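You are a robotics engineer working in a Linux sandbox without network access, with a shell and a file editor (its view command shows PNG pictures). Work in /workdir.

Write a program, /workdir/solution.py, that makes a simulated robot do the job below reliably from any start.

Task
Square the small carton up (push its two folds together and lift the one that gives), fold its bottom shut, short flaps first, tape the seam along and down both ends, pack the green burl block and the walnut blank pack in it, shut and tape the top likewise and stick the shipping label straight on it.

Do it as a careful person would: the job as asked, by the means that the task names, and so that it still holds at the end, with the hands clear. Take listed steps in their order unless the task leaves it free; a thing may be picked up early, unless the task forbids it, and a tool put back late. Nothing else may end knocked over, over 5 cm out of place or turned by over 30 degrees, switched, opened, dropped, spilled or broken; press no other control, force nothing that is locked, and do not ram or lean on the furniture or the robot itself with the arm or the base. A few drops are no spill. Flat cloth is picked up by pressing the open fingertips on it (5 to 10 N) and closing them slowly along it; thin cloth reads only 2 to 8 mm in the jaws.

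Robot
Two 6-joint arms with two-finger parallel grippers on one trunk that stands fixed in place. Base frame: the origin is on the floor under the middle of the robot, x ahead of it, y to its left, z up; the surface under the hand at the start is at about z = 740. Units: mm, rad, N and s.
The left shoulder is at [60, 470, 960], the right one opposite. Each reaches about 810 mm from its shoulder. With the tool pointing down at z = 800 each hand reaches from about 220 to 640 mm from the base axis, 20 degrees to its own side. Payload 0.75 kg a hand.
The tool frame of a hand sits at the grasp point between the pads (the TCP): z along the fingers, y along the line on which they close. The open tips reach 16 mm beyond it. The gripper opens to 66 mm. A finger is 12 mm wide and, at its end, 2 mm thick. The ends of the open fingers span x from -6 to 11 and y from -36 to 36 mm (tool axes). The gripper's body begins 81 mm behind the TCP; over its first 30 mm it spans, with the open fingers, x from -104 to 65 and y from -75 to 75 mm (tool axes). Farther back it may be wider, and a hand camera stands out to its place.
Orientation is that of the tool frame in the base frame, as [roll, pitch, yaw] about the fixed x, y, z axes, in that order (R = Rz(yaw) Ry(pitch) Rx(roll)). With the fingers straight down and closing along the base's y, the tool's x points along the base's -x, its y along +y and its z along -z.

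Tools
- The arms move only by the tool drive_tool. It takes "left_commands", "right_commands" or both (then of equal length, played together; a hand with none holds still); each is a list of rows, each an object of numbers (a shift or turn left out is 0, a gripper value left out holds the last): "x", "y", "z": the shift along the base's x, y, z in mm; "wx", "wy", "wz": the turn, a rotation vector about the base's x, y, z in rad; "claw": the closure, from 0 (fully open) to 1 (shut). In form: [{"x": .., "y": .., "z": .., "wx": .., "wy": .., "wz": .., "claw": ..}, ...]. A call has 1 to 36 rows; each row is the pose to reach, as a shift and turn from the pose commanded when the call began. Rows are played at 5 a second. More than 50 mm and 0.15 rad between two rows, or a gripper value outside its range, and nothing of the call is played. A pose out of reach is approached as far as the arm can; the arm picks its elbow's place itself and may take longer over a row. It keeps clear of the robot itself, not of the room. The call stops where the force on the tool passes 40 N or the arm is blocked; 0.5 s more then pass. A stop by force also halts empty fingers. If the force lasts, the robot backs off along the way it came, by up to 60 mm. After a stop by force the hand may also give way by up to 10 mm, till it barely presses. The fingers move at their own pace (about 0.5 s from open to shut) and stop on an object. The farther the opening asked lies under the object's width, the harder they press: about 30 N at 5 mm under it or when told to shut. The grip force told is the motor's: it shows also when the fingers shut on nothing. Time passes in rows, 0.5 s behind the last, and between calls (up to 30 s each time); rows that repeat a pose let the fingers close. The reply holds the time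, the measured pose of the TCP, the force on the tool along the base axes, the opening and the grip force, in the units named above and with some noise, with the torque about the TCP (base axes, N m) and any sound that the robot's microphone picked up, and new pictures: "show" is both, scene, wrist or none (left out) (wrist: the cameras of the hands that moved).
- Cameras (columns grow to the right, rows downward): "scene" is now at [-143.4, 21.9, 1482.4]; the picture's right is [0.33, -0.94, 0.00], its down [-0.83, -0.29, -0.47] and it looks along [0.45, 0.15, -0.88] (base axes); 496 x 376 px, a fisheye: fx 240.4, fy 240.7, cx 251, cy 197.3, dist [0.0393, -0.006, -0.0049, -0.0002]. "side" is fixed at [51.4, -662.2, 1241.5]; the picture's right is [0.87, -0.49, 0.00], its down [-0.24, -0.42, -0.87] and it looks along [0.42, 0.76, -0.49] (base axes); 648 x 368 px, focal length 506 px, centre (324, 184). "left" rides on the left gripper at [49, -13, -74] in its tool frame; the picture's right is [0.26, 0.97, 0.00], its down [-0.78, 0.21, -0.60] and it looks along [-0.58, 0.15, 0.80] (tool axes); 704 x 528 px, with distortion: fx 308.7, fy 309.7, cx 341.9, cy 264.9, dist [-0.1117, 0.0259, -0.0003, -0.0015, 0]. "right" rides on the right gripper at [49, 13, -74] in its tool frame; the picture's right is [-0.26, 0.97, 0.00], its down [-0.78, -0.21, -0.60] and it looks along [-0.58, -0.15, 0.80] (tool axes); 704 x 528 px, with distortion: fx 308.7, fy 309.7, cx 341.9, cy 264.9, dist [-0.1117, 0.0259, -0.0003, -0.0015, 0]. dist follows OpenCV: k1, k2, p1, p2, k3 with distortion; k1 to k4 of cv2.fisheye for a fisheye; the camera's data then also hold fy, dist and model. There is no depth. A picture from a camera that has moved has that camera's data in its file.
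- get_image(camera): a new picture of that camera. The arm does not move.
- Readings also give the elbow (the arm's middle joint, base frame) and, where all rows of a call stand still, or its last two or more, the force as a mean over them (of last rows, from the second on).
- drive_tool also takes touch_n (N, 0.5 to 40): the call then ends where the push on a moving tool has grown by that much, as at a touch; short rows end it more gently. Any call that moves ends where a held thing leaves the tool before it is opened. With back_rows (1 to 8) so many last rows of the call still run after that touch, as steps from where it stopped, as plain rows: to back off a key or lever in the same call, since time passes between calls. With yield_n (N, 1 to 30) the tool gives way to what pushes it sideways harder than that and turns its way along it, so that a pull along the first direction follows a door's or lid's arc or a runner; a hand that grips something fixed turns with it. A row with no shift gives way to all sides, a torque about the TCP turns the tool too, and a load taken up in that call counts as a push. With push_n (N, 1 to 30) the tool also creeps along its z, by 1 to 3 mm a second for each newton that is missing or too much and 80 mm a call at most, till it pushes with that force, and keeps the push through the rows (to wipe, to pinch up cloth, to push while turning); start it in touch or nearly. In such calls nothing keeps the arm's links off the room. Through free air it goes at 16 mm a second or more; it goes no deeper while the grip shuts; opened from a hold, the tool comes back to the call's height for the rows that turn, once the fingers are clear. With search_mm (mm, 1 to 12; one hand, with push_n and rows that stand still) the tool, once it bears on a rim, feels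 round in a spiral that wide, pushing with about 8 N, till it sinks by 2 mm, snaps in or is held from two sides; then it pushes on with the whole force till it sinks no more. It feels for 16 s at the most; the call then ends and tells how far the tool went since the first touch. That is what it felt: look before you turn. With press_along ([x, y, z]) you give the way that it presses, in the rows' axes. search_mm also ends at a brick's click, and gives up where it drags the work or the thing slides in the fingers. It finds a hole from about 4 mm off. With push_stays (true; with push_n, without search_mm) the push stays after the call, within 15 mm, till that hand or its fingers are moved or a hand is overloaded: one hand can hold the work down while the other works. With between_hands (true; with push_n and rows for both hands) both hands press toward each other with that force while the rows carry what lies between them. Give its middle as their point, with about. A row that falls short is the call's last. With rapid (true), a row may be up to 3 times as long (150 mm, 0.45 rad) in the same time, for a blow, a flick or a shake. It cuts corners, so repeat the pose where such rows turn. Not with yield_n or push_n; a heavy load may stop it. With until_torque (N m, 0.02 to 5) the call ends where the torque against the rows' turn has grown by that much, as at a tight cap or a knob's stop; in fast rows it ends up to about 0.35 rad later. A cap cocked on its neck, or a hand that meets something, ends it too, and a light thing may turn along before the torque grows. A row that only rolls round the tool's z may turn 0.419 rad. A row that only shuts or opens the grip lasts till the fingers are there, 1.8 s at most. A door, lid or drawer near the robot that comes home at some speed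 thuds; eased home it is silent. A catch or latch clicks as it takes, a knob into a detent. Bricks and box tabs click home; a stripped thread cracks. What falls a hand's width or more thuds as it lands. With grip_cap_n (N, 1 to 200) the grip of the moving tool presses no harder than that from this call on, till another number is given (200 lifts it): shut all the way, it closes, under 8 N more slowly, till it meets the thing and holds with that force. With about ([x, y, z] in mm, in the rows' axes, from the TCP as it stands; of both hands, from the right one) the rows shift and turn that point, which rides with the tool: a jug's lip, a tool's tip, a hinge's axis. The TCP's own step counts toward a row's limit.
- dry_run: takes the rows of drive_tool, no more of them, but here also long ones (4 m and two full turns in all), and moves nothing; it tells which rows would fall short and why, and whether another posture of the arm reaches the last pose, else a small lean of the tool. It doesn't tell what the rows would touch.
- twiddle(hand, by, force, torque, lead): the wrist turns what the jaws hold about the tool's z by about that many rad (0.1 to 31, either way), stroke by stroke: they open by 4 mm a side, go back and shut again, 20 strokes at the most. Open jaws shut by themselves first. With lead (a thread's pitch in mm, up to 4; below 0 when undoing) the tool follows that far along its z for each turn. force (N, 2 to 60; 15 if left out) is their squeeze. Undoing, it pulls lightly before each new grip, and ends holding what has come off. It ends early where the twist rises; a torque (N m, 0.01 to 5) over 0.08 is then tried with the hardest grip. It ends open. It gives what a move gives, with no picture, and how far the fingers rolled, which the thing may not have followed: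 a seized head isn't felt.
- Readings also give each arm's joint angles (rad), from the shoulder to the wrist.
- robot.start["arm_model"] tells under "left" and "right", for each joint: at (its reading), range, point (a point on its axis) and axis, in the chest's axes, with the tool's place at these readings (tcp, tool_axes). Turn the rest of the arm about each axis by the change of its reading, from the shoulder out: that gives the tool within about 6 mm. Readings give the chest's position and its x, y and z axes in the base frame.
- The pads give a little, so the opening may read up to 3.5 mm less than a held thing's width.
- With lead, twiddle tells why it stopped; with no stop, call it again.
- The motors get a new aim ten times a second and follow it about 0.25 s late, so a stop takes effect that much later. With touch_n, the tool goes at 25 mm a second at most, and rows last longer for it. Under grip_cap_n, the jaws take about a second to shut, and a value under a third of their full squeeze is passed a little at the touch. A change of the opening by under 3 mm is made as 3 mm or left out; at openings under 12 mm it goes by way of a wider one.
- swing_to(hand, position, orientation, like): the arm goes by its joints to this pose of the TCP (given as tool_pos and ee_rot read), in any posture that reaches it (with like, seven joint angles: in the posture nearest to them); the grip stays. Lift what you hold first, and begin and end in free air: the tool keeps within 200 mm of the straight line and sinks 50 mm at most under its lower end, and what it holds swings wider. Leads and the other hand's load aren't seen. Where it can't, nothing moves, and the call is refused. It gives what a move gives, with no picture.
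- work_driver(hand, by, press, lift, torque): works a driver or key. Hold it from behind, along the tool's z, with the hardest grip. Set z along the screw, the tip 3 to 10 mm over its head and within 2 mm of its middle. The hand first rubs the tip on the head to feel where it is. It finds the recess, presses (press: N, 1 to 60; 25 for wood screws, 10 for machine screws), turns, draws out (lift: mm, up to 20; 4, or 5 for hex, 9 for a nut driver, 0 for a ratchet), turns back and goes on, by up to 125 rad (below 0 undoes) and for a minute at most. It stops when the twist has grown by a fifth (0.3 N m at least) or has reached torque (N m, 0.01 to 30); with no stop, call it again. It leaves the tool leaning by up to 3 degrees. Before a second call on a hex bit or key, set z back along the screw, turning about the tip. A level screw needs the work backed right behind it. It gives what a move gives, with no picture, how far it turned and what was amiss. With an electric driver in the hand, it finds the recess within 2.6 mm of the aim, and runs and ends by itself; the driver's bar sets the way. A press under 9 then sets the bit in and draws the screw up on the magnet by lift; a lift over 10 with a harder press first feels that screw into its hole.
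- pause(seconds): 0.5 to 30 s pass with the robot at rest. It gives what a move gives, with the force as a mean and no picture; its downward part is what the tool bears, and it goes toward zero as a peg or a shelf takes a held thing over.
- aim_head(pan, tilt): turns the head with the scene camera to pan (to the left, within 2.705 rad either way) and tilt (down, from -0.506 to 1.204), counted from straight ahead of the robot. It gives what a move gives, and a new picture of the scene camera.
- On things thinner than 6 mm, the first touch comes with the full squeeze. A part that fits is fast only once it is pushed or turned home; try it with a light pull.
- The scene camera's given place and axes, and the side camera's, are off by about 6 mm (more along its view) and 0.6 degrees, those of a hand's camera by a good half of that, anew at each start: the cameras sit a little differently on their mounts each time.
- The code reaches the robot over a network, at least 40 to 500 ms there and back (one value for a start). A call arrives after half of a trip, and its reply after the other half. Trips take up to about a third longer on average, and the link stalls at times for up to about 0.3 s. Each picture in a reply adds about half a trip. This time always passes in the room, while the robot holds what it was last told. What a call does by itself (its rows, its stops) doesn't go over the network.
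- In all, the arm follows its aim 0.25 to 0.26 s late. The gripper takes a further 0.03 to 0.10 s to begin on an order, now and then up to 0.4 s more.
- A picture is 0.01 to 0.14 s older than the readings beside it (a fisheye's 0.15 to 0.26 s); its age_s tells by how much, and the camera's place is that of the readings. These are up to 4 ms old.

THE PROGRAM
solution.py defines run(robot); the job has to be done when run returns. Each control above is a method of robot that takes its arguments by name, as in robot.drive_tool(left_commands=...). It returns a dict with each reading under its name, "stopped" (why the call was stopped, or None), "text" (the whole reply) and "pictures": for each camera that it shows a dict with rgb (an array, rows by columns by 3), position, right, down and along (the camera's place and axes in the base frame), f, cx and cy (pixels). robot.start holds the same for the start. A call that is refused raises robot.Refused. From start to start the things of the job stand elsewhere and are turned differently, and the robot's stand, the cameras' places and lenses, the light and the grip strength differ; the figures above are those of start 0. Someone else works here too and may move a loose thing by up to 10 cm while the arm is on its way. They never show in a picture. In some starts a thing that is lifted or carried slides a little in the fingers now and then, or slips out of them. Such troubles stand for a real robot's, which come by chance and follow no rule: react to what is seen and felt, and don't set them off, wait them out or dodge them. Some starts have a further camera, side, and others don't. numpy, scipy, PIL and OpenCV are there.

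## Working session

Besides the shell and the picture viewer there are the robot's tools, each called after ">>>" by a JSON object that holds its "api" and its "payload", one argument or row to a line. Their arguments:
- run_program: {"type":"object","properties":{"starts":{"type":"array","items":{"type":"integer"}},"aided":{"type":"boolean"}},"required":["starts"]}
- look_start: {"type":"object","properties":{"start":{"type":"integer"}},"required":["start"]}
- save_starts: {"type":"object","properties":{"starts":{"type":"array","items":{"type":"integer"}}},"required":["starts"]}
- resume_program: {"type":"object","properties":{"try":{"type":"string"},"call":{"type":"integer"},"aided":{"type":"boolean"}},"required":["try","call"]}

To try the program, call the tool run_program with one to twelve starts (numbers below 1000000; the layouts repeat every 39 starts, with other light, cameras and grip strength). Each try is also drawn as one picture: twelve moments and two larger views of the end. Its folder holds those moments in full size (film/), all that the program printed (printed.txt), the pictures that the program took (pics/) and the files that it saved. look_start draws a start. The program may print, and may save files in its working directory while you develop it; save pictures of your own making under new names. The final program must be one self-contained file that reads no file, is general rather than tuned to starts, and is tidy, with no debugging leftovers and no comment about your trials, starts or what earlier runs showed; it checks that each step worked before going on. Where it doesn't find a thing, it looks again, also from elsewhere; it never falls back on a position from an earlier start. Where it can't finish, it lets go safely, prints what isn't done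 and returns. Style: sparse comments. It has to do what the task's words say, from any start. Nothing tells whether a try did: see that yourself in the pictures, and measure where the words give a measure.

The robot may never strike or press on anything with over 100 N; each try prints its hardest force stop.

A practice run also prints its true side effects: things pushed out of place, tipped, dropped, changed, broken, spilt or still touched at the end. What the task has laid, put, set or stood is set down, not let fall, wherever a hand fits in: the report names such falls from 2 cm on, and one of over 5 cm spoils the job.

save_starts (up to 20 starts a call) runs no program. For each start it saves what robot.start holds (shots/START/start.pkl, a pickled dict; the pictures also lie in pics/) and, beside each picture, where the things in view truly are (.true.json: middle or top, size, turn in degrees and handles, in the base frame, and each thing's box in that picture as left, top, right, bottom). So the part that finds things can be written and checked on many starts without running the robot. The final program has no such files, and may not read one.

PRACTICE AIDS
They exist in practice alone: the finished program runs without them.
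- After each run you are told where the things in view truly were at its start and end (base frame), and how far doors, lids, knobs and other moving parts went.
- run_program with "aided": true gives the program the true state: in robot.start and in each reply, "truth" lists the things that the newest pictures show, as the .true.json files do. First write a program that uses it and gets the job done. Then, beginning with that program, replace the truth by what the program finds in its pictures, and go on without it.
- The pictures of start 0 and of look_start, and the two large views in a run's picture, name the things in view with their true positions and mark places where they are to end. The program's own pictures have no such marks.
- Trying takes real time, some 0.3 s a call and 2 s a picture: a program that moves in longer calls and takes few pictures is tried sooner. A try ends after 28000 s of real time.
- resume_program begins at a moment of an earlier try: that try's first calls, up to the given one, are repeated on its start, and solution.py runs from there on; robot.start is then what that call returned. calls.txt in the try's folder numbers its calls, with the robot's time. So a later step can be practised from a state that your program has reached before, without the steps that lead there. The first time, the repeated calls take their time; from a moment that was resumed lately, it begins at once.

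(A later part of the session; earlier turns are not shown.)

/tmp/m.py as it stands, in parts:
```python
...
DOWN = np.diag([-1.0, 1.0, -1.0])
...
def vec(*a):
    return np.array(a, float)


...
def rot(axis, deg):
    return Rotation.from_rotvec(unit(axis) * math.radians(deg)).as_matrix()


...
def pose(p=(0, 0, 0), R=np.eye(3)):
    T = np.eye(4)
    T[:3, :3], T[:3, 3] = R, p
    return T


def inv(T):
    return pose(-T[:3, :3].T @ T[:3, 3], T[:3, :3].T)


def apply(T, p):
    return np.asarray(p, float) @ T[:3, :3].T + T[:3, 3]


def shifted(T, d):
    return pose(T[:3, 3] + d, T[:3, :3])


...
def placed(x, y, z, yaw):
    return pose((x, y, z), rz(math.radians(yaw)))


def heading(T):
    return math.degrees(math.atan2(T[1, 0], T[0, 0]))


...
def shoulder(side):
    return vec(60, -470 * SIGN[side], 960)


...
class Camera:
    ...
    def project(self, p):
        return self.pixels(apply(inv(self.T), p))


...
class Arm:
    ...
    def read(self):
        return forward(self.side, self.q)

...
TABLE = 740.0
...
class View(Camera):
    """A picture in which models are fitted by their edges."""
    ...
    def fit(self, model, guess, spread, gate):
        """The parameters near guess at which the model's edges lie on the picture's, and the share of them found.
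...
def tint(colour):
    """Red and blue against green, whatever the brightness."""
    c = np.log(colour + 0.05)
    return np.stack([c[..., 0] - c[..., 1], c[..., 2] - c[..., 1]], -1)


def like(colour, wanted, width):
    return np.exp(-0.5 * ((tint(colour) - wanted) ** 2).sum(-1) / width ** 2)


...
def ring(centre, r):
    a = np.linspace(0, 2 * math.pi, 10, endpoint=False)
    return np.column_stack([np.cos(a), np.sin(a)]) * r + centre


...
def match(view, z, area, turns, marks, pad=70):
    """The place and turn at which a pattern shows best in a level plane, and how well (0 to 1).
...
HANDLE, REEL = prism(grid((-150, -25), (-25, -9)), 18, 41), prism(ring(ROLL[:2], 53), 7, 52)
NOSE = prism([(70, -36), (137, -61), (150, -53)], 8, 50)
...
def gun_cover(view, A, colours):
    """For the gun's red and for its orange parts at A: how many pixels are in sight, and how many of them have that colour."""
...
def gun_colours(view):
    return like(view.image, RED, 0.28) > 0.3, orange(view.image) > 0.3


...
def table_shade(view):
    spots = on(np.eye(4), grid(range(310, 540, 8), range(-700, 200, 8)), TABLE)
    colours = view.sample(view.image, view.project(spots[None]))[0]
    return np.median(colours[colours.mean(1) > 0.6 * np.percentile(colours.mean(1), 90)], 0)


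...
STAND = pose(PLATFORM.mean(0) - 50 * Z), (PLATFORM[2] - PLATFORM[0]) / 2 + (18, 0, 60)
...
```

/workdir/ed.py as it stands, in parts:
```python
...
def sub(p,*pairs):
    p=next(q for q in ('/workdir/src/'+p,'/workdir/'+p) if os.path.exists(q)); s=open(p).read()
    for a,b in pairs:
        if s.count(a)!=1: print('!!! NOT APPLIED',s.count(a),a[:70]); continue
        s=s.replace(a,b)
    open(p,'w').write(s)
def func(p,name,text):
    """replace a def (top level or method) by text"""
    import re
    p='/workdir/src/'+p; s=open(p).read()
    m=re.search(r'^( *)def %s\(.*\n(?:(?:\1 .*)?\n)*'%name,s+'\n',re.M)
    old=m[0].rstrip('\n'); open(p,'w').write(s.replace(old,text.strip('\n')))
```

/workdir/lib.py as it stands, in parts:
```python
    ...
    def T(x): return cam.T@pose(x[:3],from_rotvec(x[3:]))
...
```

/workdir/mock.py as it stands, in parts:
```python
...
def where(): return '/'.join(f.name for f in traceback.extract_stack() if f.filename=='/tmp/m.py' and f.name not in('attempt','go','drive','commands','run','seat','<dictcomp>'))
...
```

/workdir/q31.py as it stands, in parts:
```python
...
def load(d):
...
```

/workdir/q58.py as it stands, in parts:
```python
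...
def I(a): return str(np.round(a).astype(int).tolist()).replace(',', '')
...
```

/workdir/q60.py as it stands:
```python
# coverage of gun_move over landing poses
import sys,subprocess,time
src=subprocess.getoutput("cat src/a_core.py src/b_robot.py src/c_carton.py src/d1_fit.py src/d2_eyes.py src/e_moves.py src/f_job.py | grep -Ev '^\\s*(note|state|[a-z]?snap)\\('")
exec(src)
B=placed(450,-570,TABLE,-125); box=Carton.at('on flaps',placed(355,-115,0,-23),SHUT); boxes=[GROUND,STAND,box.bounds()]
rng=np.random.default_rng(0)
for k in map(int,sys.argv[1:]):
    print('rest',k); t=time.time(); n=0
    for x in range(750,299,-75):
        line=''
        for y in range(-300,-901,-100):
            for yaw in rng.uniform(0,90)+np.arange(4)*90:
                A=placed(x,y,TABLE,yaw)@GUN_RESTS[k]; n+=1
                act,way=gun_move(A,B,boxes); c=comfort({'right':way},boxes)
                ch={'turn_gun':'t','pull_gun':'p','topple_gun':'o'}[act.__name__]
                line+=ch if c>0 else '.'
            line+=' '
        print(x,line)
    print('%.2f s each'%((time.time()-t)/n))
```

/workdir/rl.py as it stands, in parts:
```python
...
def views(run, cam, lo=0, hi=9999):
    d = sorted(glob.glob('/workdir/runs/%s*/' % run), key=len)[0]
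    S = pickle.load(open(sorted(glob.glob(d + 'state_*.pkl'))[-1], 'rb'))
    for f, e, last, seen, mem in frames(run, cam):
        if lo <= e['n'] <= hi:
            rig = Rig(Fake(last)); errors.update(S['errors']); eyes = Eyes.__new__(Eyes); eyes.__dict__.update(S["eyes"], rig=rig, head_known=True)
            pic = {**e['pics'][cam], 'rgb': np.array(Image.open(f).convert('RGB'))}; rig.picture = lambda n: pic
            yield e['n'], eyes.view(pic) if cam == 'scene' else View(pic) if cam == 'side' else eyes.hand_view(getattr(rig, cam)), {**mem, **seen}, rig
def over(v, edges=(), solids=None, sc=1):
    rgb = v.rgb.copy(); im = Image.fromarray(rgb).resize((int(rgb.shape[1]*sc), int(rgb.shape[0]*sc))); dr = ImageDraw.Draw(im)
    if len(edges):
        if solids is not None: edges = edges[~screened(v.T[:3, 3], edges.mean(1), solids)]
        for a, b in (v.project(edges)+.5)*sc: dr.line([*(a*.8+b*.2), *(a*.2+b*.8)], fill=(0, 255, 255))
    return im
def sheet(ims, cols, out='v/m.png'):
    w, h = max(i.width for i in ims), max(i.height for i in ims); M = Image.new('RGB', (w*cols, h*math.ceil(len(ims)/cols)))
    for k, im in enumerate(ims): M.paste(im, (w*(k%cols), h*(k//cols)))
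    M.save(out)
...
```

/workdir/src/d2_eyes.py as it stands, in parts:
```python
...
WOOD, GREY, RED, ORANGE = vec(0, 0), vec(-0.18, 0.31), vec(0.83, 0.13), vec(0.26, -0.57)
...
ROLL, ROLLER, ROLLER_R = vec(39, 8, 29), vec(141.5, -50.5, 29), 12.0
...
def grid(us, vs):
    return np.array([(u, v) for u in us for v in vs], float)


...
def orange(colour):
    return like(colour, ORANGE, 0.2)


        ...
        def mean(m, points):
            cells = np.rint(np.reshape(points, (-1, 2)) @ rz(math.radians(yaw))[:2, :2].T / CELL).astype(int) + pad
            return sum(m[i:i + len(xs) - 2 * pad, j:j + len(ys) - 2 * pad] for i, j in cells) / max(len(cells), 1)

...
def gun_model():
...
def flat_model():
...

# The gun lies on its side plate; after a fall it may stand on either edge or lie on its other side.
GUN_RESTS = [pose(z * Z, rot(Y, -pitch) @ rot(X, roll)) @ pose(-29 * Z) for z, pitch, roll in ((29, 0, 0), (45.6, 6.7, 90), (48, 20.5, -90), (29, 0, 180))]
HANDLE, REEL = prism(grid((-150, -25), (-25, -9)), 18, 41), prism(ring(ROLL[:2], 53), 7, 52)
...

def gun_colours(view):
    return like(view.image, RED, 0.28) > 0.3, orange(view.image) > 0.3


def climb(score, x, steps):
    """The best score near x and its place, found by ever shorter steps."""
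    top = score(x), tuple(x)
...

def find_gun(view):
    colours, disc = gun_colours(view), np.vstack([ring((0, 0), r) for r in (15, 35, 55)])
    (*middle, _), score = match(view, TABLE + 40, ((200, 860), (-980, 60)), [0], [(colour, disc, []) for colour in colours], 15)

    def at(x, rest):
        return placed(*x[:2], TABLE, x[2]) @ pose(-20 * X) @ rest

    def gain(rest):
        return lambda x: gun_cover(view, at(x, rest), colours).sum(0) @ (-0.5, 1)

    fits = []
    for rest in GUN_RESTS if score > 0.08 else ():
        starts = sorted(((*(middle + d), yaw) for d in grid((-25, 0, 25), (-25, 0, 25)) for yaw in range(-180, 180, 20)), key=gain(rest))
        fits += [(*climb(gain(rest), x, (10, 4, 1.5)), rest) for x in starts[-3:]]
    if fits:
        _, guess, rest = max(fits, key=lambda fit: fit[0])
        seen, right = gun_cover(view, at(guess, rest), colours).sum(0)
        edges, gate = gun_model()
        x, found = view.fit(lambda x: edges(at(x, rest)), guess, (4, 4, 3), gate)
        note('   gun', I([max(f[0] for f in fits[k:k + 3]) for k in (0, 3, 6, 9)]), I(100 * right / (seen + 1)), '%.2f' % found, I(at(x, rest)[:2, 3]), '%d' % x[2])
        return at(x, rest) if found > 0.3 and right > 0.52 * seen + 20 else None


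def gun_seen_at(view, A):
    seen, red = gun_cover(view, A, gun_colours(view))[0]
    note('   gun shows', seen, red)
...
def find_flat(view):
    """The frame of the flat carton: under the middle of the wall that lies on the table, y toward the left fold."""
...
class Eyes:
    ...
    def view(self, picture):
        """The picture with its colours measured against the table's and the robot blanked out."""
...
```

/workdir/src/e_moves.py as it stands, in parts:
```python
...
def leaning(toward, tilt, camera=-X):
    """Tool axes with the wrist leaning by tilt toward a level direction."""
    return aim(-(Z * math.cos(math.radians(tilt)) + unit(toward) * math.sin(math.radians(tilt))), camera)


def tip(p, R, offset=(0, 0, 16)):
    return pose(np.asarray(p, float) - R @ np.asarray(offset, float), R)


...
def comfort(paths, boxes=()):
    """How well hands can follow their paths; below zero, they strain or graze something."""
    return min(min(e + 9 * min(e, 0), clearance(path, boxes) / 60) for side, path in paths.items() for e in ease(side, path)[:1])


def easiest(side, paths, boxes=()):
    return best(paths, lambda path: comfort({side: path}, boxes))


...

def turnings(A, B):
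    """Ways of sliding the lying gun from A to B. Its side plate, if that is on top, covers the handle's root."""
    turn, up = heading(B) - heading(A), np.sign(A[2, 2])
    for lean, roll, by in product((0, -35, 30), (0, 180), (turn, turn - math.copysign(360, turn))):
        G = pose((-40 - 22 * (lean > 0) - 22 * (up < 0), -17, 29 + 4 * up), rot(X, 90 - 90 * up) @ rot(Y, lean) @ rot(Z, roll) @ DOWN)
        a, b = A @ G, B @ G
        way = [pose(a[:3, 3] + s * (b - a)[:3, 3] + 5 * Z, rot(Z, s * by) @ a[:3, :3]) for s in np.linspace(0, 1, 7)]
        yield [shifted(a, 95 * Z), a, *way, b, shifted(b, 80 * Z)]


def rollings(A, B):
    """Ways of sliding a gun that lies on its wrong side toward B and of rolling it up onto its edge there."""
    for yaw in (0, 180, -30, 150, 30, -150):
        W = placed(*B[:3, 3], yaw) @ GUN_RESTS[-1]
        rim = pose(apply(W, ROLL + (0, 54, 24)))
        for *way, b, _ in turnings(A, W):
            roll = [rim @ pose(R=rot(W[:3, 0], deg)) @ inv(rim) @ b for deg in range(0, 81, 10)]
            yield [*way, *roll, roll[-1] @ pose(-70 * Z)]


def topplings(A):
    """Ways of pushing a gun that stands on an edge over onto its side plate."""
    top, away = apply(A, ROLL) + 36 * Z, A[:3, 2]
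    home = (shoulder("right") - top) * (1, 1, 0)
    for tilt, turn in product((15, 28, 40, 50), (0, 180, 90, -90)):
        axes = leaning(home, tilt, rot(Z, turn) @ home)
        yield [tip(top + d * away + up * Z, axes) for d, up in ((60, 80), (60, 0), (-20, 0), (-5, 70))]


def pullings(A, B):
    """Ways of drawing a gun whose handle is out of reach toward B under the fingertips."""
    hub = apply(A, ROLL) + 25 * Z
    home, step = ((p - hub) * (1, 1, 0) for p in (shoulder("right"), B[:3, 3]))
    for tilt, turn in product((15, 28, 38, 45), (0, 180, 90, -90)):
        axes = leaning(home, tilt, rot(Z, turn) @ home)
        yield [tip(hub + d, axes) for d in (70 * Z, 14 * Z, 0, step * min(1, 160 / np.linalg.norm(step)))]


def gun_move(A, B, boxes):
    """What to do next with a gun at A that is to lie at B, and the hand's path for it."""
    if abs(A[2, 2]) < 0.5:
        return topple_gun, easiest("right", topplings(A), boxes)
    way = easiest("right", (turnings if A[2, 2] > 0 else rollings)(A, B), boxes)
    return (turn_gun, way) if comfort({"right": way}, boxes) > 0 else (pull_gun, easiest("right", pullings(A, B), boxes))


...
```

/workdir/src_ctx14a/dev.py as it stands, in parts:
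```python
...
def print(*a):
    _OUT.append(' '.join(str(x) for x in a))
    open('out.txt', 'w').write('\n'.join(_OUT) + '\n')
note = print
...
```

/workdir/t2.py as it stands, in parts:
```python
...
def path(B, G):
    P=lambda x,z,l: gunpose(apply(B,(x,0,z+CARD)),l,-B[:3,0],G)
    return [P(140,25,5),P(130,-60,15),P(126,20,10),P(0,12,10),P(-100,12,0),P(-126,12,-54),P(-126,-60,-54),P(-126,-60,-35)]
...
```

View /workdir/v/m.png

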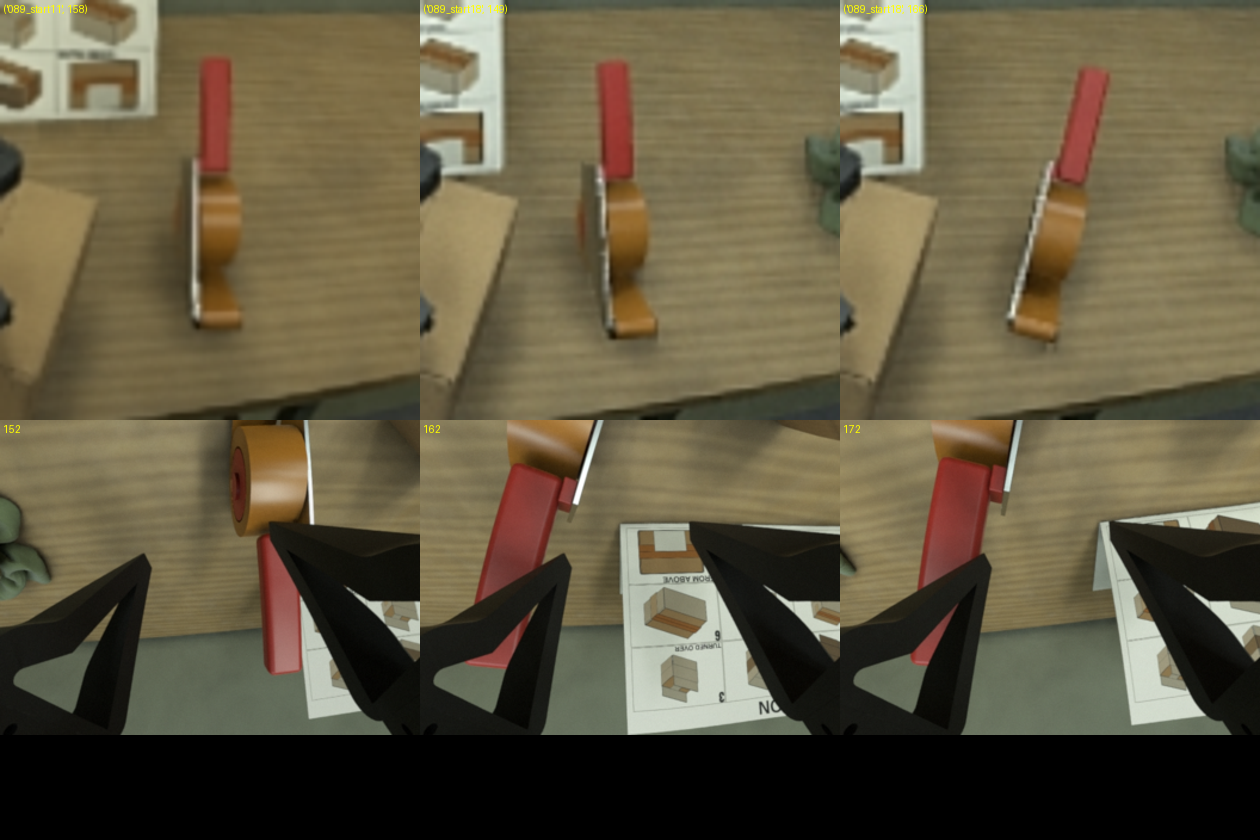

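```bash
cd /workdir
python3 - <<'EOF'
import pickle,numpy as np
for r in ('089_start11','089_start18','089_start16','089_start25'):
    L=pickle.load(open(f'runs/{r}/log.pkl','rb')); last=None
    for e in L:
        for t in e['reply'].get('truth',[]):
            if t['name']=='red tape gun' and abs(t['tilt']-90)<2 and t['centre'][2]<840:
                d=np.array(t['handles'][0])-t['centre']; k=(int(t['centre'][2]),int(np.degrees(np.arctan2(d[2],np.hypot(*d[:2])))))
                if k!=last: print(r,e['n'],t['centre'],k,'pitch',np.degrees(np.arctan2(17,94))-k[1]); last=k
EOF
cat > /tmp/e3.py <<'EOF'
import sys; sys.path.insert(0,'/workdir')
from ed import *
sub('d2_eyes.py',
 ('''# The gun lies on its side plate; after a fall it may stand on either edge or lie on its other side.
GUN_RESTS = [pose(z * Z, rot(Y, -pitch) @ rot(X, roll)) @ pose(-29 * Z) for z, pitch, roll in ((29, 0, 0), (45.6, 6.7, 90), (48, 20.5, -90), (29, 0, 180))]''',
 '''# The gun lies on its side plate; after a fall it may stand on its belly, back or head, or lie on its other side.
GUN_RESTS = [pose(z * Z, rot(Y, -pitch) @ rot(X, roll)) @ pose(-29 * Z)
             for z, pitch, roll in ((29, 0, 0), (45.6, 6.7, 90), (49, 20.5, -90), (87, -44, -90), (29, 0, 180))]'''),
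 ("for k in (0, 3, 6, 9)]", "for k in (0, 3, 6, 9, 12)]"))
func('e_moves.py','turnings','''
def turnings(A, B):
    """Ways of sliding the gun from A to B by its handle."""
    turn, root = heading(B) - heading(A), -40 if A[2, 2] > 0.5 else -90
    for lean, roll, by in product((0, -35, 30), (0, 180), (turn, turn - math.copysign(360, turn))):
        a, b = (pose(apply(T, (root - 20 * (lean > 0), -17, 29)) + 4 * Z, rot(Z, heading(T)) @ rot(Y, lean) @ rot(Z, roll) @ DOWN) for T in (A, B))
        way = [pose(a[:3, 3] + s * (b - a)[:3, 3] + 5 * Z, rot(Z, s * by) @ a[:3, :3]) for s in np.linspace(0, 1, 7)]
        yield [shifted(a, 95 * Z), a, *way, b, shifted(b, 80 * Z)]
''')
func('e_moves.py','rollings','''
def rollings(A, B):
    """Ways of sliding a fallen gun into the open and of rolling it over there: from its wrong side up, or from upright down."""
    rest = inv(placed(*apply(A, 29 * Z)[:2], TABLE, heading(A))) @ A
    edge, angle = (-62, 80) if A[2, 2] < -0.5 else np.sign(rest[1, 2]) * vec(-29, 48)
    for yaw in (-30, 150, 0, 180, 30, -150):
        W = placed(B[0, 3] - 50, -470, TABLE, yaw)
        for *way, b, _ in turnings(A, W @ rest):
            roll = [W @ pose(edge * Y, rot(X, deg)) @ pose(-edge * Y) @ inv(W) @ b for deg in np.linspace(0, angle, 8)]
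            yield [*way, *roll, roll[-1] @ pose(-70 * Z)]
''')
func('e_moves.py','topplings','')
func('e_moves.py','topple_gun','')
func('e_moves.py','pullings','''
def pullings(A, B):
    """Ways of drawing a gun whose handle is out of reach toward B under the fingertips."""
    top = apply(A, ROLL) + (54 - 29 * abs(A[2, 2])) * Z
    home, step = ((p - top) * (1, 1, 0) for p in (shoulder("right"), B[:3, 3]))
    for tilt, turn in product((15, 28, 38, 45), (0, 180, 90, -90)):
        axes = leaning(home, tilt, rot(Z, turn) @ home)
        yield [tip(top + d, axes) for d in (70 * Z, 14 * Z, 0, step * min(1, 160 / np.linalg.norm(step)))]
''')
func('e_moves.py','gun_move','''
def gun_move(A, B, boxes):
    """What to do next with a gun at A that is to lie at B, and the hand's path for it."""
    way = easiest("right", (turnings if A[2, 2] > 0.5 else rollings)(A, B), boxes)
    return (turn_gun, way) if comfort({"right": way}, boxes) > 0 else (pull_gun, easiest("right", pullings(A, B), boxes))
''')
import re
s=open('/workdir/src/e_moves.py').read(); open('/workdir/src/e_moves.py','w').write(re.sub(r'\n{4,}','\n\n\n',s))
EOF
python3 /tmp/e3.py; cat q58.py
```

```text
089_start11 167 [494.0, -407.0, 827.0] (827, 58) pitch -47.74880124918257
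089_start18 147 [483.0, -382.0, 827.0] (827, 58) pitch -47.74880124918257
089_start18 163 [502.0, -352.0, 827.0] (827, 57) pitch -46.74880124918257
089_start18 164 [473.0, -417.0, 827.0] (827, 58) pitch -47.74880124918257
089_start18 180 [430.0, -488.0, 826.0] (826, 53) pitch -42.74880124918257
089_start18 181 [416.0, -542.0, 817.0] (817, 35) pitch -24.74880124918257
089_start18 263 [475.0, -553.0, 789.0] (789, -10) pitch 20.25119875081743
089_start16 197 [510.0, -677.0, 790.0] (790, -9) pitch 19.25119875081743
089_start16 228 [634.0, -635.0, 790.0] (790, -10) pitch 20.25119875081743
089_start16 242 [691.0, -648.0, 789.0] (789, -10) pitch 20.25119875081743
089_start25 207 [567.0, -443.0, 791.0] (791, -7) pitch 17.25119875081743
089_start25 214 [576.0, -403.0, 789.0] (789, -10) pitch 20.25119875081743
from rl import *
import sys,os,plib,time
def I(a): return str(np.round(a).astype(int).tolist()).replace(',', '')
plib.I=I; N=[]; plib.note=lambda *a:N.append(a)
def one(name,v,t):
    N.clear(); t0=time.time(); A=find_gun(v)
    s='%s %s'%(name,' '.join(map(str,N[0][1:4])) if N else '')
    if A is None: s+=' NONE'
    elif t: s+=' z%.0f d%s %.0f'%(A[2,2],I(apply(A,29*Z)-t['centre']),(heading(A)-t['yaw']+180)%360-180)
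    print(s,'%.1fs'%(time.time()-t0))
if sys.argv[1]=='shots':
  for s in sorted(map(int,os.listdir('shots'))):
    st=pickle.load(open(f'shots/{s}/start.pkl','rb')); rig=Rig(Fake(st)); rig.picture=lambda n:st['pictures'][n]; eyes=Eyes(rig); pic=st['pictures']['scene']
    one(s,eyes.view(pic),{t['name']:t for t in json.load(open(f'shots/{s}/pics/000_scene.true.json'))['things']}.get('red tape gun'))
else:
  for a in sys.argv[1:]:
    run,lo,hi=a.split(':')
    for k,v,tr,rig in views(run,'scene',int(lo),int(hi)): one('%s %d'%(run,k),v,tr.get('red tape gun'))
```

```bash
cd /workdir && sed -i 's/(87, -44, -90)/(87, -48, -90)/' src/d2_eyes.py && python3 q58.py 089_start11:157:170 089_start18:148:176 089_start5:272:278 089_start16:198:203 089_start25:208:212 089_start2:156:160 2>&1 | head -50; (python3 q60.py 2 3 > /tmp/a.txt & timeout 550 python3 q60.py 4 > /tmp/b.txt; wait); cat /tmp/a.txt /tmp/b.txt
```

```text
089_start11 158 [-98 -46 -70 -51 -47] 42 0.29 NONE 0.5s
089_start11 160 [-94 -53 -68 -44 -47] 36 0.24 NONE 0.6s
089_start11 161 [-107 -56 -72 -48 -52] 36 0.22 NONE 0.7s
089_start11 162 [-100 -56 -68 -46 -46] 38 0.16 NONE 0.6s
089_start11 168 [-94 -44 -62 -48 -44] 42 0.30 NONE 0.6s
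089_start11 170 [-102 -58 -74 -46 -54] 35 0.25 NONE 0.5s
089_start18 149 [-50 12 79 241 -28] 81 0.47 z0 d[6 -1 0] 1 0.7s
089_start18 150 [-80 10 78 243 2] 81 0.48 z0 d[6 -1 0] 1 0.7s
089_start18 154 [-80 9 77 241 -5] 80 0.48 z0 d[6 -1 0] 1 0.7s
089_start18 159 [-102 56 -76 -34 -46] 60 0.41 z0 d[40 -18 -41] 1 0.8s
089_start18 160 [-98 62 -74 -34 -50] 61 0.44 z0 d[34 -16 -41] 2 0.7s
089_start18 166 [-96 26 -76 -28 -43] 54 0.41 NONE 0.6s
089_start18 168 [-92 62 -66 -36 -40] 61 0.41 z0 d[29 -22 -41] -4 0.7s
089_start18 169 [-100 -10 -76 -30 -46] 48 0.39 NONE 0.5s
089_start18 170 [-97 50 -74 -34 -46] 59 0.44 z0 d[42 -27 -41] -1 0.5s
089_start18 176 [-96 50 -70 -29 -44] 58 0.41 z0 d[26 -26 -41] -4 0.8s
089_start5 273 [-100 -46 -74 -30 -43] 39 0.28 NONE 0.7s
089_start5 275 [-70 -17 -44 -8 -16] 47 0.28 NONE 0.9s
089_start5 276 [-108 -30 -85 -35 -58] 44 0.24 NONE 0.9s
089_start5 277 [-100 -60 -74 -32 -47] 39 0.25 NONE 0.6s
089_start16 199 [-102 -2 80 43 -4] 74 0.51 z0 d[2 -2 -1] 1 0.7s
089_start16 200 [-94 -6 86 46 -6] 76 0.50 z0 d[2 -1 -1] 1 0.8s
089_start25 209 [-112 -65 66 -4 -76] 67 0.46 z0 d[2 -1 -2] -0 0.7s
089_start25 210 [-114 -66 66 -16 -76] 67 0.47 z0 d[2 -1 -2] -0 0.7s
089_start2 157 [21 -66 20 -32 186] 88 0.57 z-1 d[3 5 1] 3 0.6s
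089_start2 158 [22 -77 22 -28 192] 89 0.56 z-1 d[3 5 1] 3 0.7s
rest 2
750 tppt tppp tppp tppp .p.t .p.t .... 
675 tppt tppt pppt pppt tppp pppt .pp. 
600 tttt tttt tttt tttt tttt tppt tppt 
525 tttt tttt tttt tttt tttt tttt pptt 
450 ttpp tttt tttt tttt tttt tttt tttt 
375 tttp tttt tttt tttt tttt tttt tttt 
300 ttpt tttt tttt tttt tttt tttt tttt 
0.19 s each
rest 3
750 pppp pppt tppp pppt .pp. .... .... 
675 tppp pppt tppp tppp pppt pppp .pp. 
600 tttt tttt tttt tttt pttt pppt pppp 
525 tttt tttt tttt tttt tttt ttpt pppt 
450 tttt tttt tttt tttt tttt tttt pttt 
375 tttt tttt tttt tttt tttt tttt tttt 
300 tttt tttt tttt tttt tttt tttt tttt 
0.08 s each
rest 4
750 tpp. tppp tppp t.p. .ppt .p.t .... 
675 tppt tppt pppt pppt tppp pppt t.p. 
600 tttt tttt tttt tttt ttpt tppt tppp 
525 tttt tttt tttt tttt tttt tttt pptt 
450 ttpp tttt tttt tttt tttt tttt ttpt 
375 ttpp tttt tptt tttt tttt tttt tttt 
300 ptpt pttt pttt tttt tttt tttt tttt 
0.33 s each
```

```bash
cd /workdir && cat > q62.py <<'EOF'
from rl import *
ims=[]
for run,lo,c,yaw,k in (('089_start11',158,(494,-407),173,3),('089_start18',166,(473,-417),150,3),('089_start25',209,(570,-416),171,2),('089_start16',199,(532,-656),140,2)):
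    n,v,t,rig=next(views(run,'scene',lo,lo+3))
    A=placed(*c,TABLE,yaw)@GUN_RESTS[k]; col=gun_colours(v)
    print(gun_cover(v,A,col), apply(inv(A),v.T[:3,3]), t['red tape gun']['yaw'])
    disc=np.vstack([ring((0, 0), r) for r in (15, 35, 55)])
    print(match(v, TABLE + 40, ((200, 860), (-980, 60)), [0], [(colour, disc, []) for colour in col], 15))
    u,w=v.project(vec(*c,800)).astype(int)
    m=np.dstack([col[0]*255,col[1]*255,v.hidden*255]).astype(np.uint8)
    for a in (v.rgb,m):
        im=Image.fromarray(a).crop((u-50,w-50,u+50,w+50)).resize((300,300),Image.NEAREST); d=ImageDraw.Draw(im)
        for P in (HANDLE,REEL,NOSE):
            for p in (v.project(apply(A,P))-(u-50,w-50)+.5)*3: d.ellipse([*(p-1),*(p+1)],fill=(0,255,255))
        ims.append(im)
sheet(ims,4)
EOF
python3 q62.py
```

```text
[[250 240]
 [520 278]] [ -58.4 -953.7 -290.6] -165.0
((np.float64(588.0), np.float64(-460.0), 0), np.float32(0.21573845))
[[242 203]
 [527 293]] [ -24.  -994.5  -22.5] 154.0
((np.float64(568.0), np.float64(-468.0), 0), np.float32(0.23530686))
[[ 87  11]
 [304  93]] [ 951.2 -406.3 -267.7] 172.0
((np.float64(624.0), np.float64(-468.0), 0), np.float32(0.1920301))
[[ 43   1]
 [288  86]] [1103.4 -342.9  -50.6] 140.0
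((np.float64(556.0), np.float64(-724.0), 0), np.float32(0.1847941))
```

View /workdir/v/m.png

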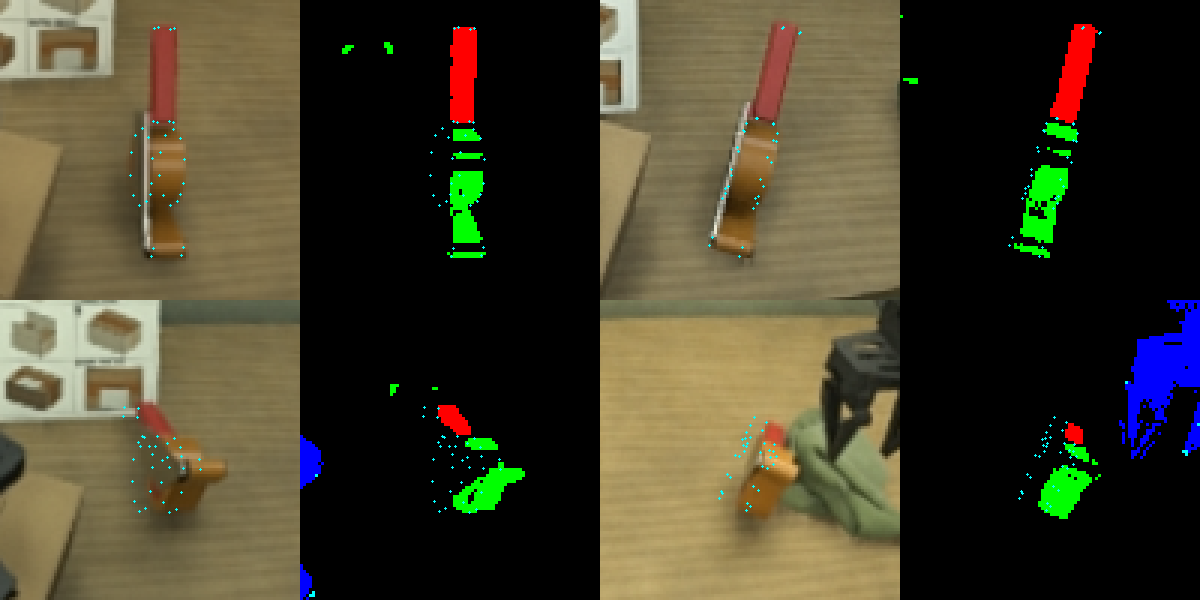

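```bash
cd /workdir && cat > /tmp/e4.py <<'EOF'
import sys; sys.path.insert(0,'/workdir')
from ed import *
func('d2_eyes.py','gun_colours','''
def gun_colours(view):
    """Where the picture is red and where it is orange, with the glints on the tape filled in."""
    red = like(view.image, RED, 0.28) > 0.3
    return red, ndimage.binary_closing(red | (orange(view.image) > 0.3), np.ones((7, 7))) & ~red
''')
func('d2_eyes.py','find_gun','''
def find_gun(view):
    colours, disc = gun_colours(view), np.vstack([ring((0, 0), r) for r in (15, 35, 55)])
    (*middle, _), score = match(view, TABLE + 40, ((200, 900), (-980, 60)), [0], [(colour, disc, []) for colour in colours], 15)
    eye = view.T[:3, 3]

    def at(x, rest):
        return placed(*x[:2], TABLE, x[2]) @ rest

    def gain(rest):
        return lambda x: gun_cover(view, at(x, rest), colours).sum(0) @ (-0.5, 1)

    fits = []
    for rest in GUN_RESTS if score > 0.08 else ():
        p = middle + (eye[:2] - middle) * (apply(rest, 29 * Z)[2] - 30) / (eye[2] - TABLE)
        starts = sorted(((*(p + d), yaw) for d in grid(*[(-36, -12, 12, 36)] * 2) for yaw in range(-180, 180, 20)), key=gain(rest))
        fits += [(*climb(gain(rest), x, (10, 4, 1.5)), rest) for x in starts[-3:]]
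    if fits:
        _, guess, rest = max(fits, key=lambda fit: fit[0])
        seen, right = gun_cover(view, at(guess, rest), colours).sum(0)
        edges, gate = gun_model()
        x, found = view.fit(lambda x: edges(at(x, rest)), guess, (4, 4, 3), gate)
        note('   gun', I([max(f[0] for f in fits[k:k + 3]) for k in (0, 3, 6, 9, 12)]), I(100 * right / (seen + 1)), '%.2f' % found, I(at(x, rest)[:2, 3]), '%d' % x[2])
        return at(x, rest) if found > 0.25 and right > 0.56 * seen + 20 else None
''')
EOF
python3 /tmp/e4.py; (python3 q58.py 089_start11:157:163 089_start18:148:200 089_start5:272:277 089_start16:144:230 089_start25:208:230 089_start2:156:200 2>&1 | cut -c9- > /tmp/a.txt & python3 q58.py shots > /tmp/b.txt; wait); cat /tmp/a.txt; cut -d']' -f2- /tmp/b.txt | tr '\n' ';'
```

```text
t11 158 [-20 104 106 260 5] 84 0.43 z0 d[-21 56 -237] -20 1.0s
t11 160 [-53 90 78 223 -22] 80 0.38 z0 d[-22 55 -237] -20 1.0s
t11 161 [-41 72 86 246 -14] 79 0.43 z0 d[-20 55 -237] -21 0.9s
t11 162 [-40 90 96 242 -8] 82 0.41 z0 d[-24 56 -237] -20 0.9s
t18 149 [-22 113 114 306 21] 89 0.48 z0 d[6 -1 0] 0 0.8s
t18 150 [-13 113 114 307 21] 89 0.48 z0 d[5 -1 0] 0 0.9s
t18 154 [-29 102 114 302 20] 88 0.49 z0 d[6 -1 0] 0 0.8s
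t18 159 [-79 110 30 194 -12] 75 0.39 z0 d[4 -2 0] -0 0.9s
t18 160 [-80 106 30 192 -12] 75 0.38 z0 d[5 -3 0] 1 0.9s
t18 166 [-50 185 116 283 5] 87 0.43 z0 d[4 3 0] 3 0.9s
t18 168 [-86 108 30 196 -30] 76 0.43 z0 d[0 -5 0] -2 0.8s
t18 169 [-54 183 112 282 3] 87 0.43 z0 d[8 2 0] 4 0.9s
t18 170 [-56 176 103 274 -8] 85 0.42 z0 d[7 1 0] 3 0.9s
t18 176 [-54 186 117 280 8] 85 0.39 z0 d[0 -1 0] -0 1.0s
t18 177 [-52 177 111 268 7] 84 0.40 z0 d[5 1 0] 3 1.3s
t18 183 [6 10 53 214 6] 79 0.42 z0 d[-2 8 10] 20 1.2s
t18 185 [-10 2 56 186 -6] 76 0.44 z0 d[-3 8 10] 16 1.1s
t18 186 [18 9 67 240 24] 80 0.38 z0 d[3 10 10] 20 1.3s
t18 187 [2 2 50 216 14] 79 0.38 z0 d[2 6 10] 19 0.9s
t18 193 [3 12 50 212 14] 79 0.41 z0 d[-3 11 10] 18 1.2s
t18 195 [-13 5 50 190 -6] 77 0.38 z0 d[4 6 10] 16 1.2s
t18 196 [22 16 63 246 22] 81 0.37 z0 d[11 9 10] 18 1.0s
t18 197 [4 10 58 218 10] 79 0.41 z0 d[-3 7 10] 19 0.8s
t5 273 [-80 89 18 172 -10] 75 0.29 z0 d[16 40 -240] -36 1.0s
t5 275 [-49 116 45 196 1] 78 0.30 z0 d[18 37 -240] -37 0.9s
t5 276 [-94 74 10 168 -42] 73 0.30 z0 d[14 41 -240] -38 0.9s
t5 277 [-84 86 12 170 -29] 74 0.26 z0 d[16 38 -240] -37 1.0s
t16 145 [182 26 68 62 82] 83 0.70 z1 d[4 -1 0] 1 0.7s
t16 146 [184 32 66 63 94] 84 0.70 z1 d[4 -2 0] 1 0.8s
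t16 155 [308 124 -2 60 188] 86 0.76 z1 d[5 1 0] 1 0.8s
t16 156 [311 124 0 59 186] 86 0.76 z1 d[5 0 0] 1 0.8s
t16 157 [309 124 0 61 188] 86 0.75 z1 d[5 0 0] 1 0.8s
t16 158 [314 128 4 62 188] 87 0.76 z1 d[5 0 0] 1 0.8s
t16 168 [198 22 70 48 94] 85 0.72 z1 d[2 -2 0] 1 0.8s
t16 169 [203 16 70 46 94] 86 0.72 z1 d[3 -2 0] 0 0.8s
t16 177 [221 -10 58 84 110] 84 0.75 z1 d[3 -1 0] 1 0.8s
t16 178 [230 -3 64 92 112] 85 0.74 z1 d[3 -1 0] 1 0.9s
t16 187 [305 124 -3 60 183] 85 0.76 z1 d[4 0 0] 1 0.8s
t16 188 [306 119 -1 60 184] 86 0.76 z1 d[4 0 0] 1 0.7s
t16 189 [306 126 -3 60 184] 86 0.76 z1 d[4 0 0] 1 0.6s
t16 190 [306 120 0 60 184] 86 0.76 z1 d[4 0 0] 1 0.8s
t16 199 [-68 40 130 68 3] 89 0.50 z0 d[3 -3 -1] 1 0.8s
t16 200 [-69 42 134 70 4] 90 0.51 z0 d[1 -1 -1] 1 0.7s
t16 204 [-68 42 132 70 8] 89 0.51 z0 d[3 -3 -1] 1 0.7s
t16 209 [-54 59 122 57 6] 84 0.47 z0 d[1 1 -1] -0 0.8s
t16 210 [-70 37 112 52 8] 81 0.46 z0 d[3 -2 -1] 0 0.7s
t16 216 [-43 88 154 66 29] 84 0.54 z0 d[1 1 -1] 1 0.7s
t16 217 [-44 94 155 67 28] 84 0.52 z0 d[0 1 -1] 1 0.8s
t16 223 [-14 94 187 54 24] 85 0.63 z0 d[-1 1 -1] 1 0.8s
t16 224 [-12 96 186 55 25] 86 0.62 z0 d[-1 2 -1] 2 0.7s
t16 230 [8 108 216 46 8] 87 0.67 z0 d[-1 1 -1] 1 0.8s
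t25 209 [-88 -48 93 2 -58] 74 0.45 z0 d[-1 -2 -2] -2 0.8s
t25 210 [-88 -46 94 8 -57] 75 0.46 z0 d[0 -1 -2] -1 0.8s
t25 216 [-93 42 133 70 -4] 86 0.51 z0 d[2 -2 0] 1 0.8s
t25 217 [-92 42 135 69 -8] 86 0.50 z0 d[2 -1 0] 1 0.8s
t25 223 [-72 52 116 60 13] 78 0.41 z0 d[0 0 0] 0 0.8s
t25 224 [-70 52 116 61 13] 78 0.42 z0 d[1 0 0] 0 0.7s
t25 230 [-48 98 166 71 19] 81 0.60 z0 d[-3 2 0] 1 1.0s
t2 157 [36 -92 24 -8 202] 91 0.57 z-1 d[3 6 1] 3 0.9s
t2 158 [36 -60 -22 -8 204] 91 0.56 z-1 d[3 5 1] 3 0.9s
t2 164 [28 -60 20 -10 204] 91 0.56 z-1 d[3 6 1] 3 0.8s
t2 174 [34 194 279 54 67] 86 0.58 z0 d[-1 1 0] 1 0.8s
t2 175 [30 195 280 54 65] 86 0.58 z0 d[-1 1 0] 1 0.8s
t2 181 [-4 192 210 24 34] 82 0.61 z0 d[-1 2 0] 0 1.2s
t2 182 [1 192 216 38 33] 84 0.58 z0 d[2 -1 0] 1 1.2s
t2 188 [-29 170 214 28 -2] 83 0.52 z0 d[3 1 0] 0 1.0s
t2 189 [-28 164 208 -12 -3] 82 0.51 z0 d[3 1 0] 0 1.3s
t2 195 [-31 179 236 46 6] 87 0.61 z0 d[-8 17 8] -2 1.4s
t2 196 [-30 177 238 46 6] 86 0.63 z0 d[-9 16 8] -2 1.2s
 90 0.81 0.8s; 85 0.81 0.8s; 92 0.76 0.8s; 86 0.76 0.9s; 88 0.79 0.8s; 90 0.83 0.9s; 86 0.79 0.9s; 81 0.72 0.9s; 89 0.80 1.0s; 88 0.81 0.8s; 90 0.81 1.0s; 90 0.81 0.8s; 87 0.81 0.8s; 85 0.77 0.9s; 93 0.84 0.9s; 90 0.82 0.8s; 94 0.82 0.8s; 88 0.79 0.7s; 90 0.83 0.8s; 91 0.81 0.9s; 87 0.84 0.9s; 92 0.77 0.9s; 87 0.80 0.8s; 89 0.78 0.8s; 93 0.81 1.2s; 88 0.80 0.8s; 87 0.80 0.8s; 90 0.81 0.8s; 85 0.79 0.8s; 89 0.82 0.9s; 87 0.75 0.8s; 90 0.79 0.8s; 88 0.86 0.7s; 93 0.80 0.9s; 92 0.80 0.8s; 85 0.78 0.8s; 93 0.79 0.8s; 86 0.79 0.8s; 88 0.83 0.9s;
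```

```bash
cd /workdir && sed -i 's/if found > 0.25 and right > 0.56 \* seen + 20/if found > 0.15 and right > 0.58 * seen + 20/' src/d2_eyes.py && cat > q63.py <<'EOF'
from rl import *
import plib,sys
_m=plib.match
def m(*a):
    r=_m(*a); print('  match',np.round(r[0]),'%.2f'%r[1]); return r
plib.match=m
ims=[]
for n,v,t,rig in list(views(sys.argv[1],'scene',0,12)):
    print(n); A=find_flat(v); c=t['small carton']; T=placed(*c['centre'][:2],TABLE,c['yaw']+90)
    x,f=v.fit(lambda x: flat_model()[0](placed(*x[:2],TABLE,x[2])),(*T[:2,3],heading(T)),(5,5,2),flat_model()[1]); print('  true',np.round(x),'%.2f'%f, A is not None)
    if n in(9,):
        woody = like(v.image, WOOD, 0.15) > 0.5
        light = np.where(woody, np.clip(np.log(v.image.mean(2) + 0.01) + 2 * tint(v.image)[..., 0], -0.2, 0.3), 0) * 6
        ims+=[over(v,flat_model()[0](T)[0],sc=3).crop((350,400,1000,950)),Image.fromarray(np.uint8((light+1.2)*80)).resize((496*3,376*3)).crop((350,400,1000,950))]
sheet(ims,2)
EOF
python3 q63.py 089_start7
```

```text
6
  match [508.  92.  32.] 0.18
  true [ 400. -124.  -25.] 0.86 False
7
  match [512.  88.  32.] 0.20
  true [ 403. -123.  -25.] 0.86 False
8
  match [596. -44.   2.] 0.19
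  true [ 403. -122.  -25.] 0.86 False
9
  match [596. -72.   2.] 0.19
  true [ 403. -122.  -25.] 0.86 False
10
  match [596. -44.   2.] 0.19
  true [ 403. -122.  -25.] 0.86 False
11
  match [512.  92.  32.] 0.19
  true [ 403. -122.  -25.] 0.86 False
```

View /workdir/v/m.png

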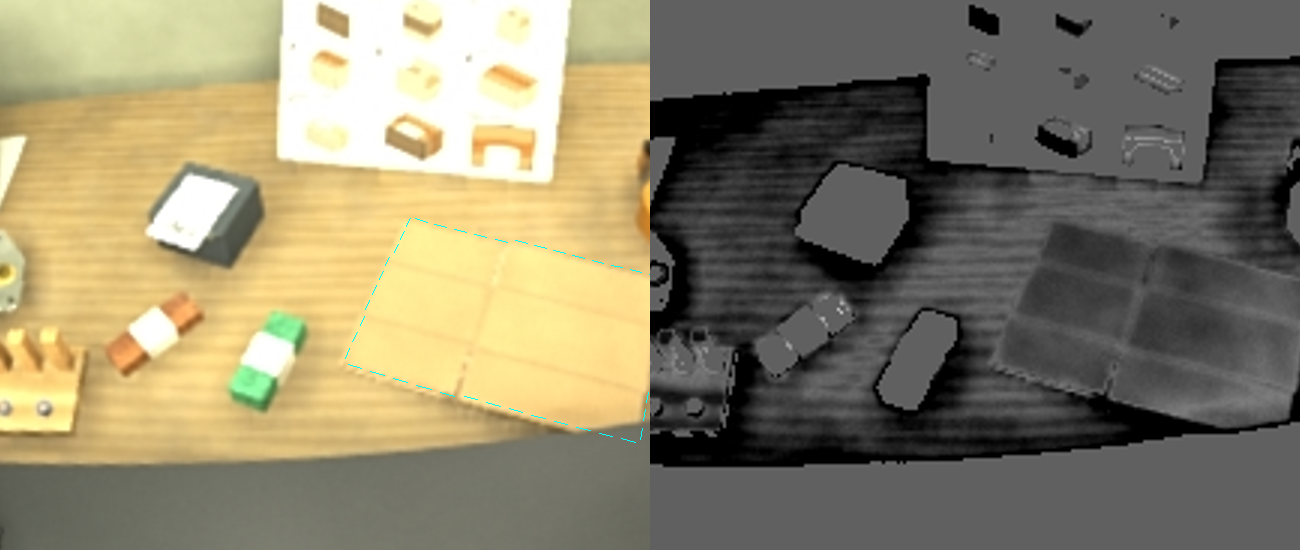

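```bash
cd /workdir && cat > q64.py <<'EOF'
from rl import *
import os
out=[]
for s in sorted(map(int,os.listdir('shots'))):
    st=pickle.load(open(f'shots/{s}/start.pkl','rb'))
    r=[int(table_shade(View(st['pictures'][c]))[0]*160) for c in ('scene','left','right')]
    m=int(st['pictures']['scene']['rgb'].mean())
    runs=[d.split('/')[1] for d in glob.glob(f'runs/08[389]_start{s}/')]
    x=''
    if runs:
        x=[(int(table_shade(View({**PIC,'rgb':v.rgb}) if 0 else type('V',(),dict(sample=v.sample,image=v.rgb.astype(np.float32),project=v.project)))[0]),int(v.rgb.mean())) for n,v,t,rig in list(views(runs[-1],'scene',0,9))[:3:2]]
    out.append('%d %s m%d %s'%(s,r,m,x))
print(' | '.join(out).replace(',',''))
EOF
python3 q64.py
```

```text
0 [159 170 159] m97  | 1 [175 182 151] m115 [(189 120) (184 125)] | 2 [176 174 218] m110 [(185 105) (181 108)] | 3 [177 171 179] m106  | 4 [175 185 156] m113  | 5 [141 175 165] m110 [(151 94) (145 98)] | 6 [164 165 144] m97  | 7 [247 189 190] m159 [(254 162) (251 169)] | 8 [207 183 175] m123  | 9 [151 197 162] m98 [(158 96) (154 100)] | 10 [156 149 154] m101  | 11 [127 160 164] m80 [(135 83) (129 85)] | 12 [157 155 154] m101 [(163 101) (157 104)] | 13 [173 165 221] m102  | 14 [134 157 158] m94 [(143 87) (139 91)] | 15 [145 174 195] m101  | 16 [172 204 210] m114 [(176 103) (176 109)] | 17 [153 160 168] m94  | 18 [136 150 155] m95 [(146 89) (143 92)] | 19 [134 165 159] m90  | 20 [151 166 147] m97 [(158 100) (154 103)] | 21 [156 138 167] m97  | 22 [145 147 167] m95 [(157 98) (151 100)] | 23 [184 208 174] m115 [(189 122) (186 127)] | 24 [132 151 138] m82  | 25 [125 135 146] m86 [(142 88) (132 91)] | 26 [141 151 141] m77  | 27 [173 221 203] m120 [(176 113) (173 116)] | 28 [149 171 166] m87  | 29 [143 182 149] m85 [(154 89) (147 92)] |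 30 [119 149 178] m77 [(130 77) (125 80)] | 31 [176 176 195] m104  | 32 [136 177 152] m103 [(142 95) (137 98)] | 33 [137 159 160] m91  | 34 [128 148 151] m77  | 35 [120 138 147] m88 [(131 84) (127 87)] | 36 [161 187 182] m95  | 37 [143 158 202] m98  | 38 [168 188 175] m108 
```

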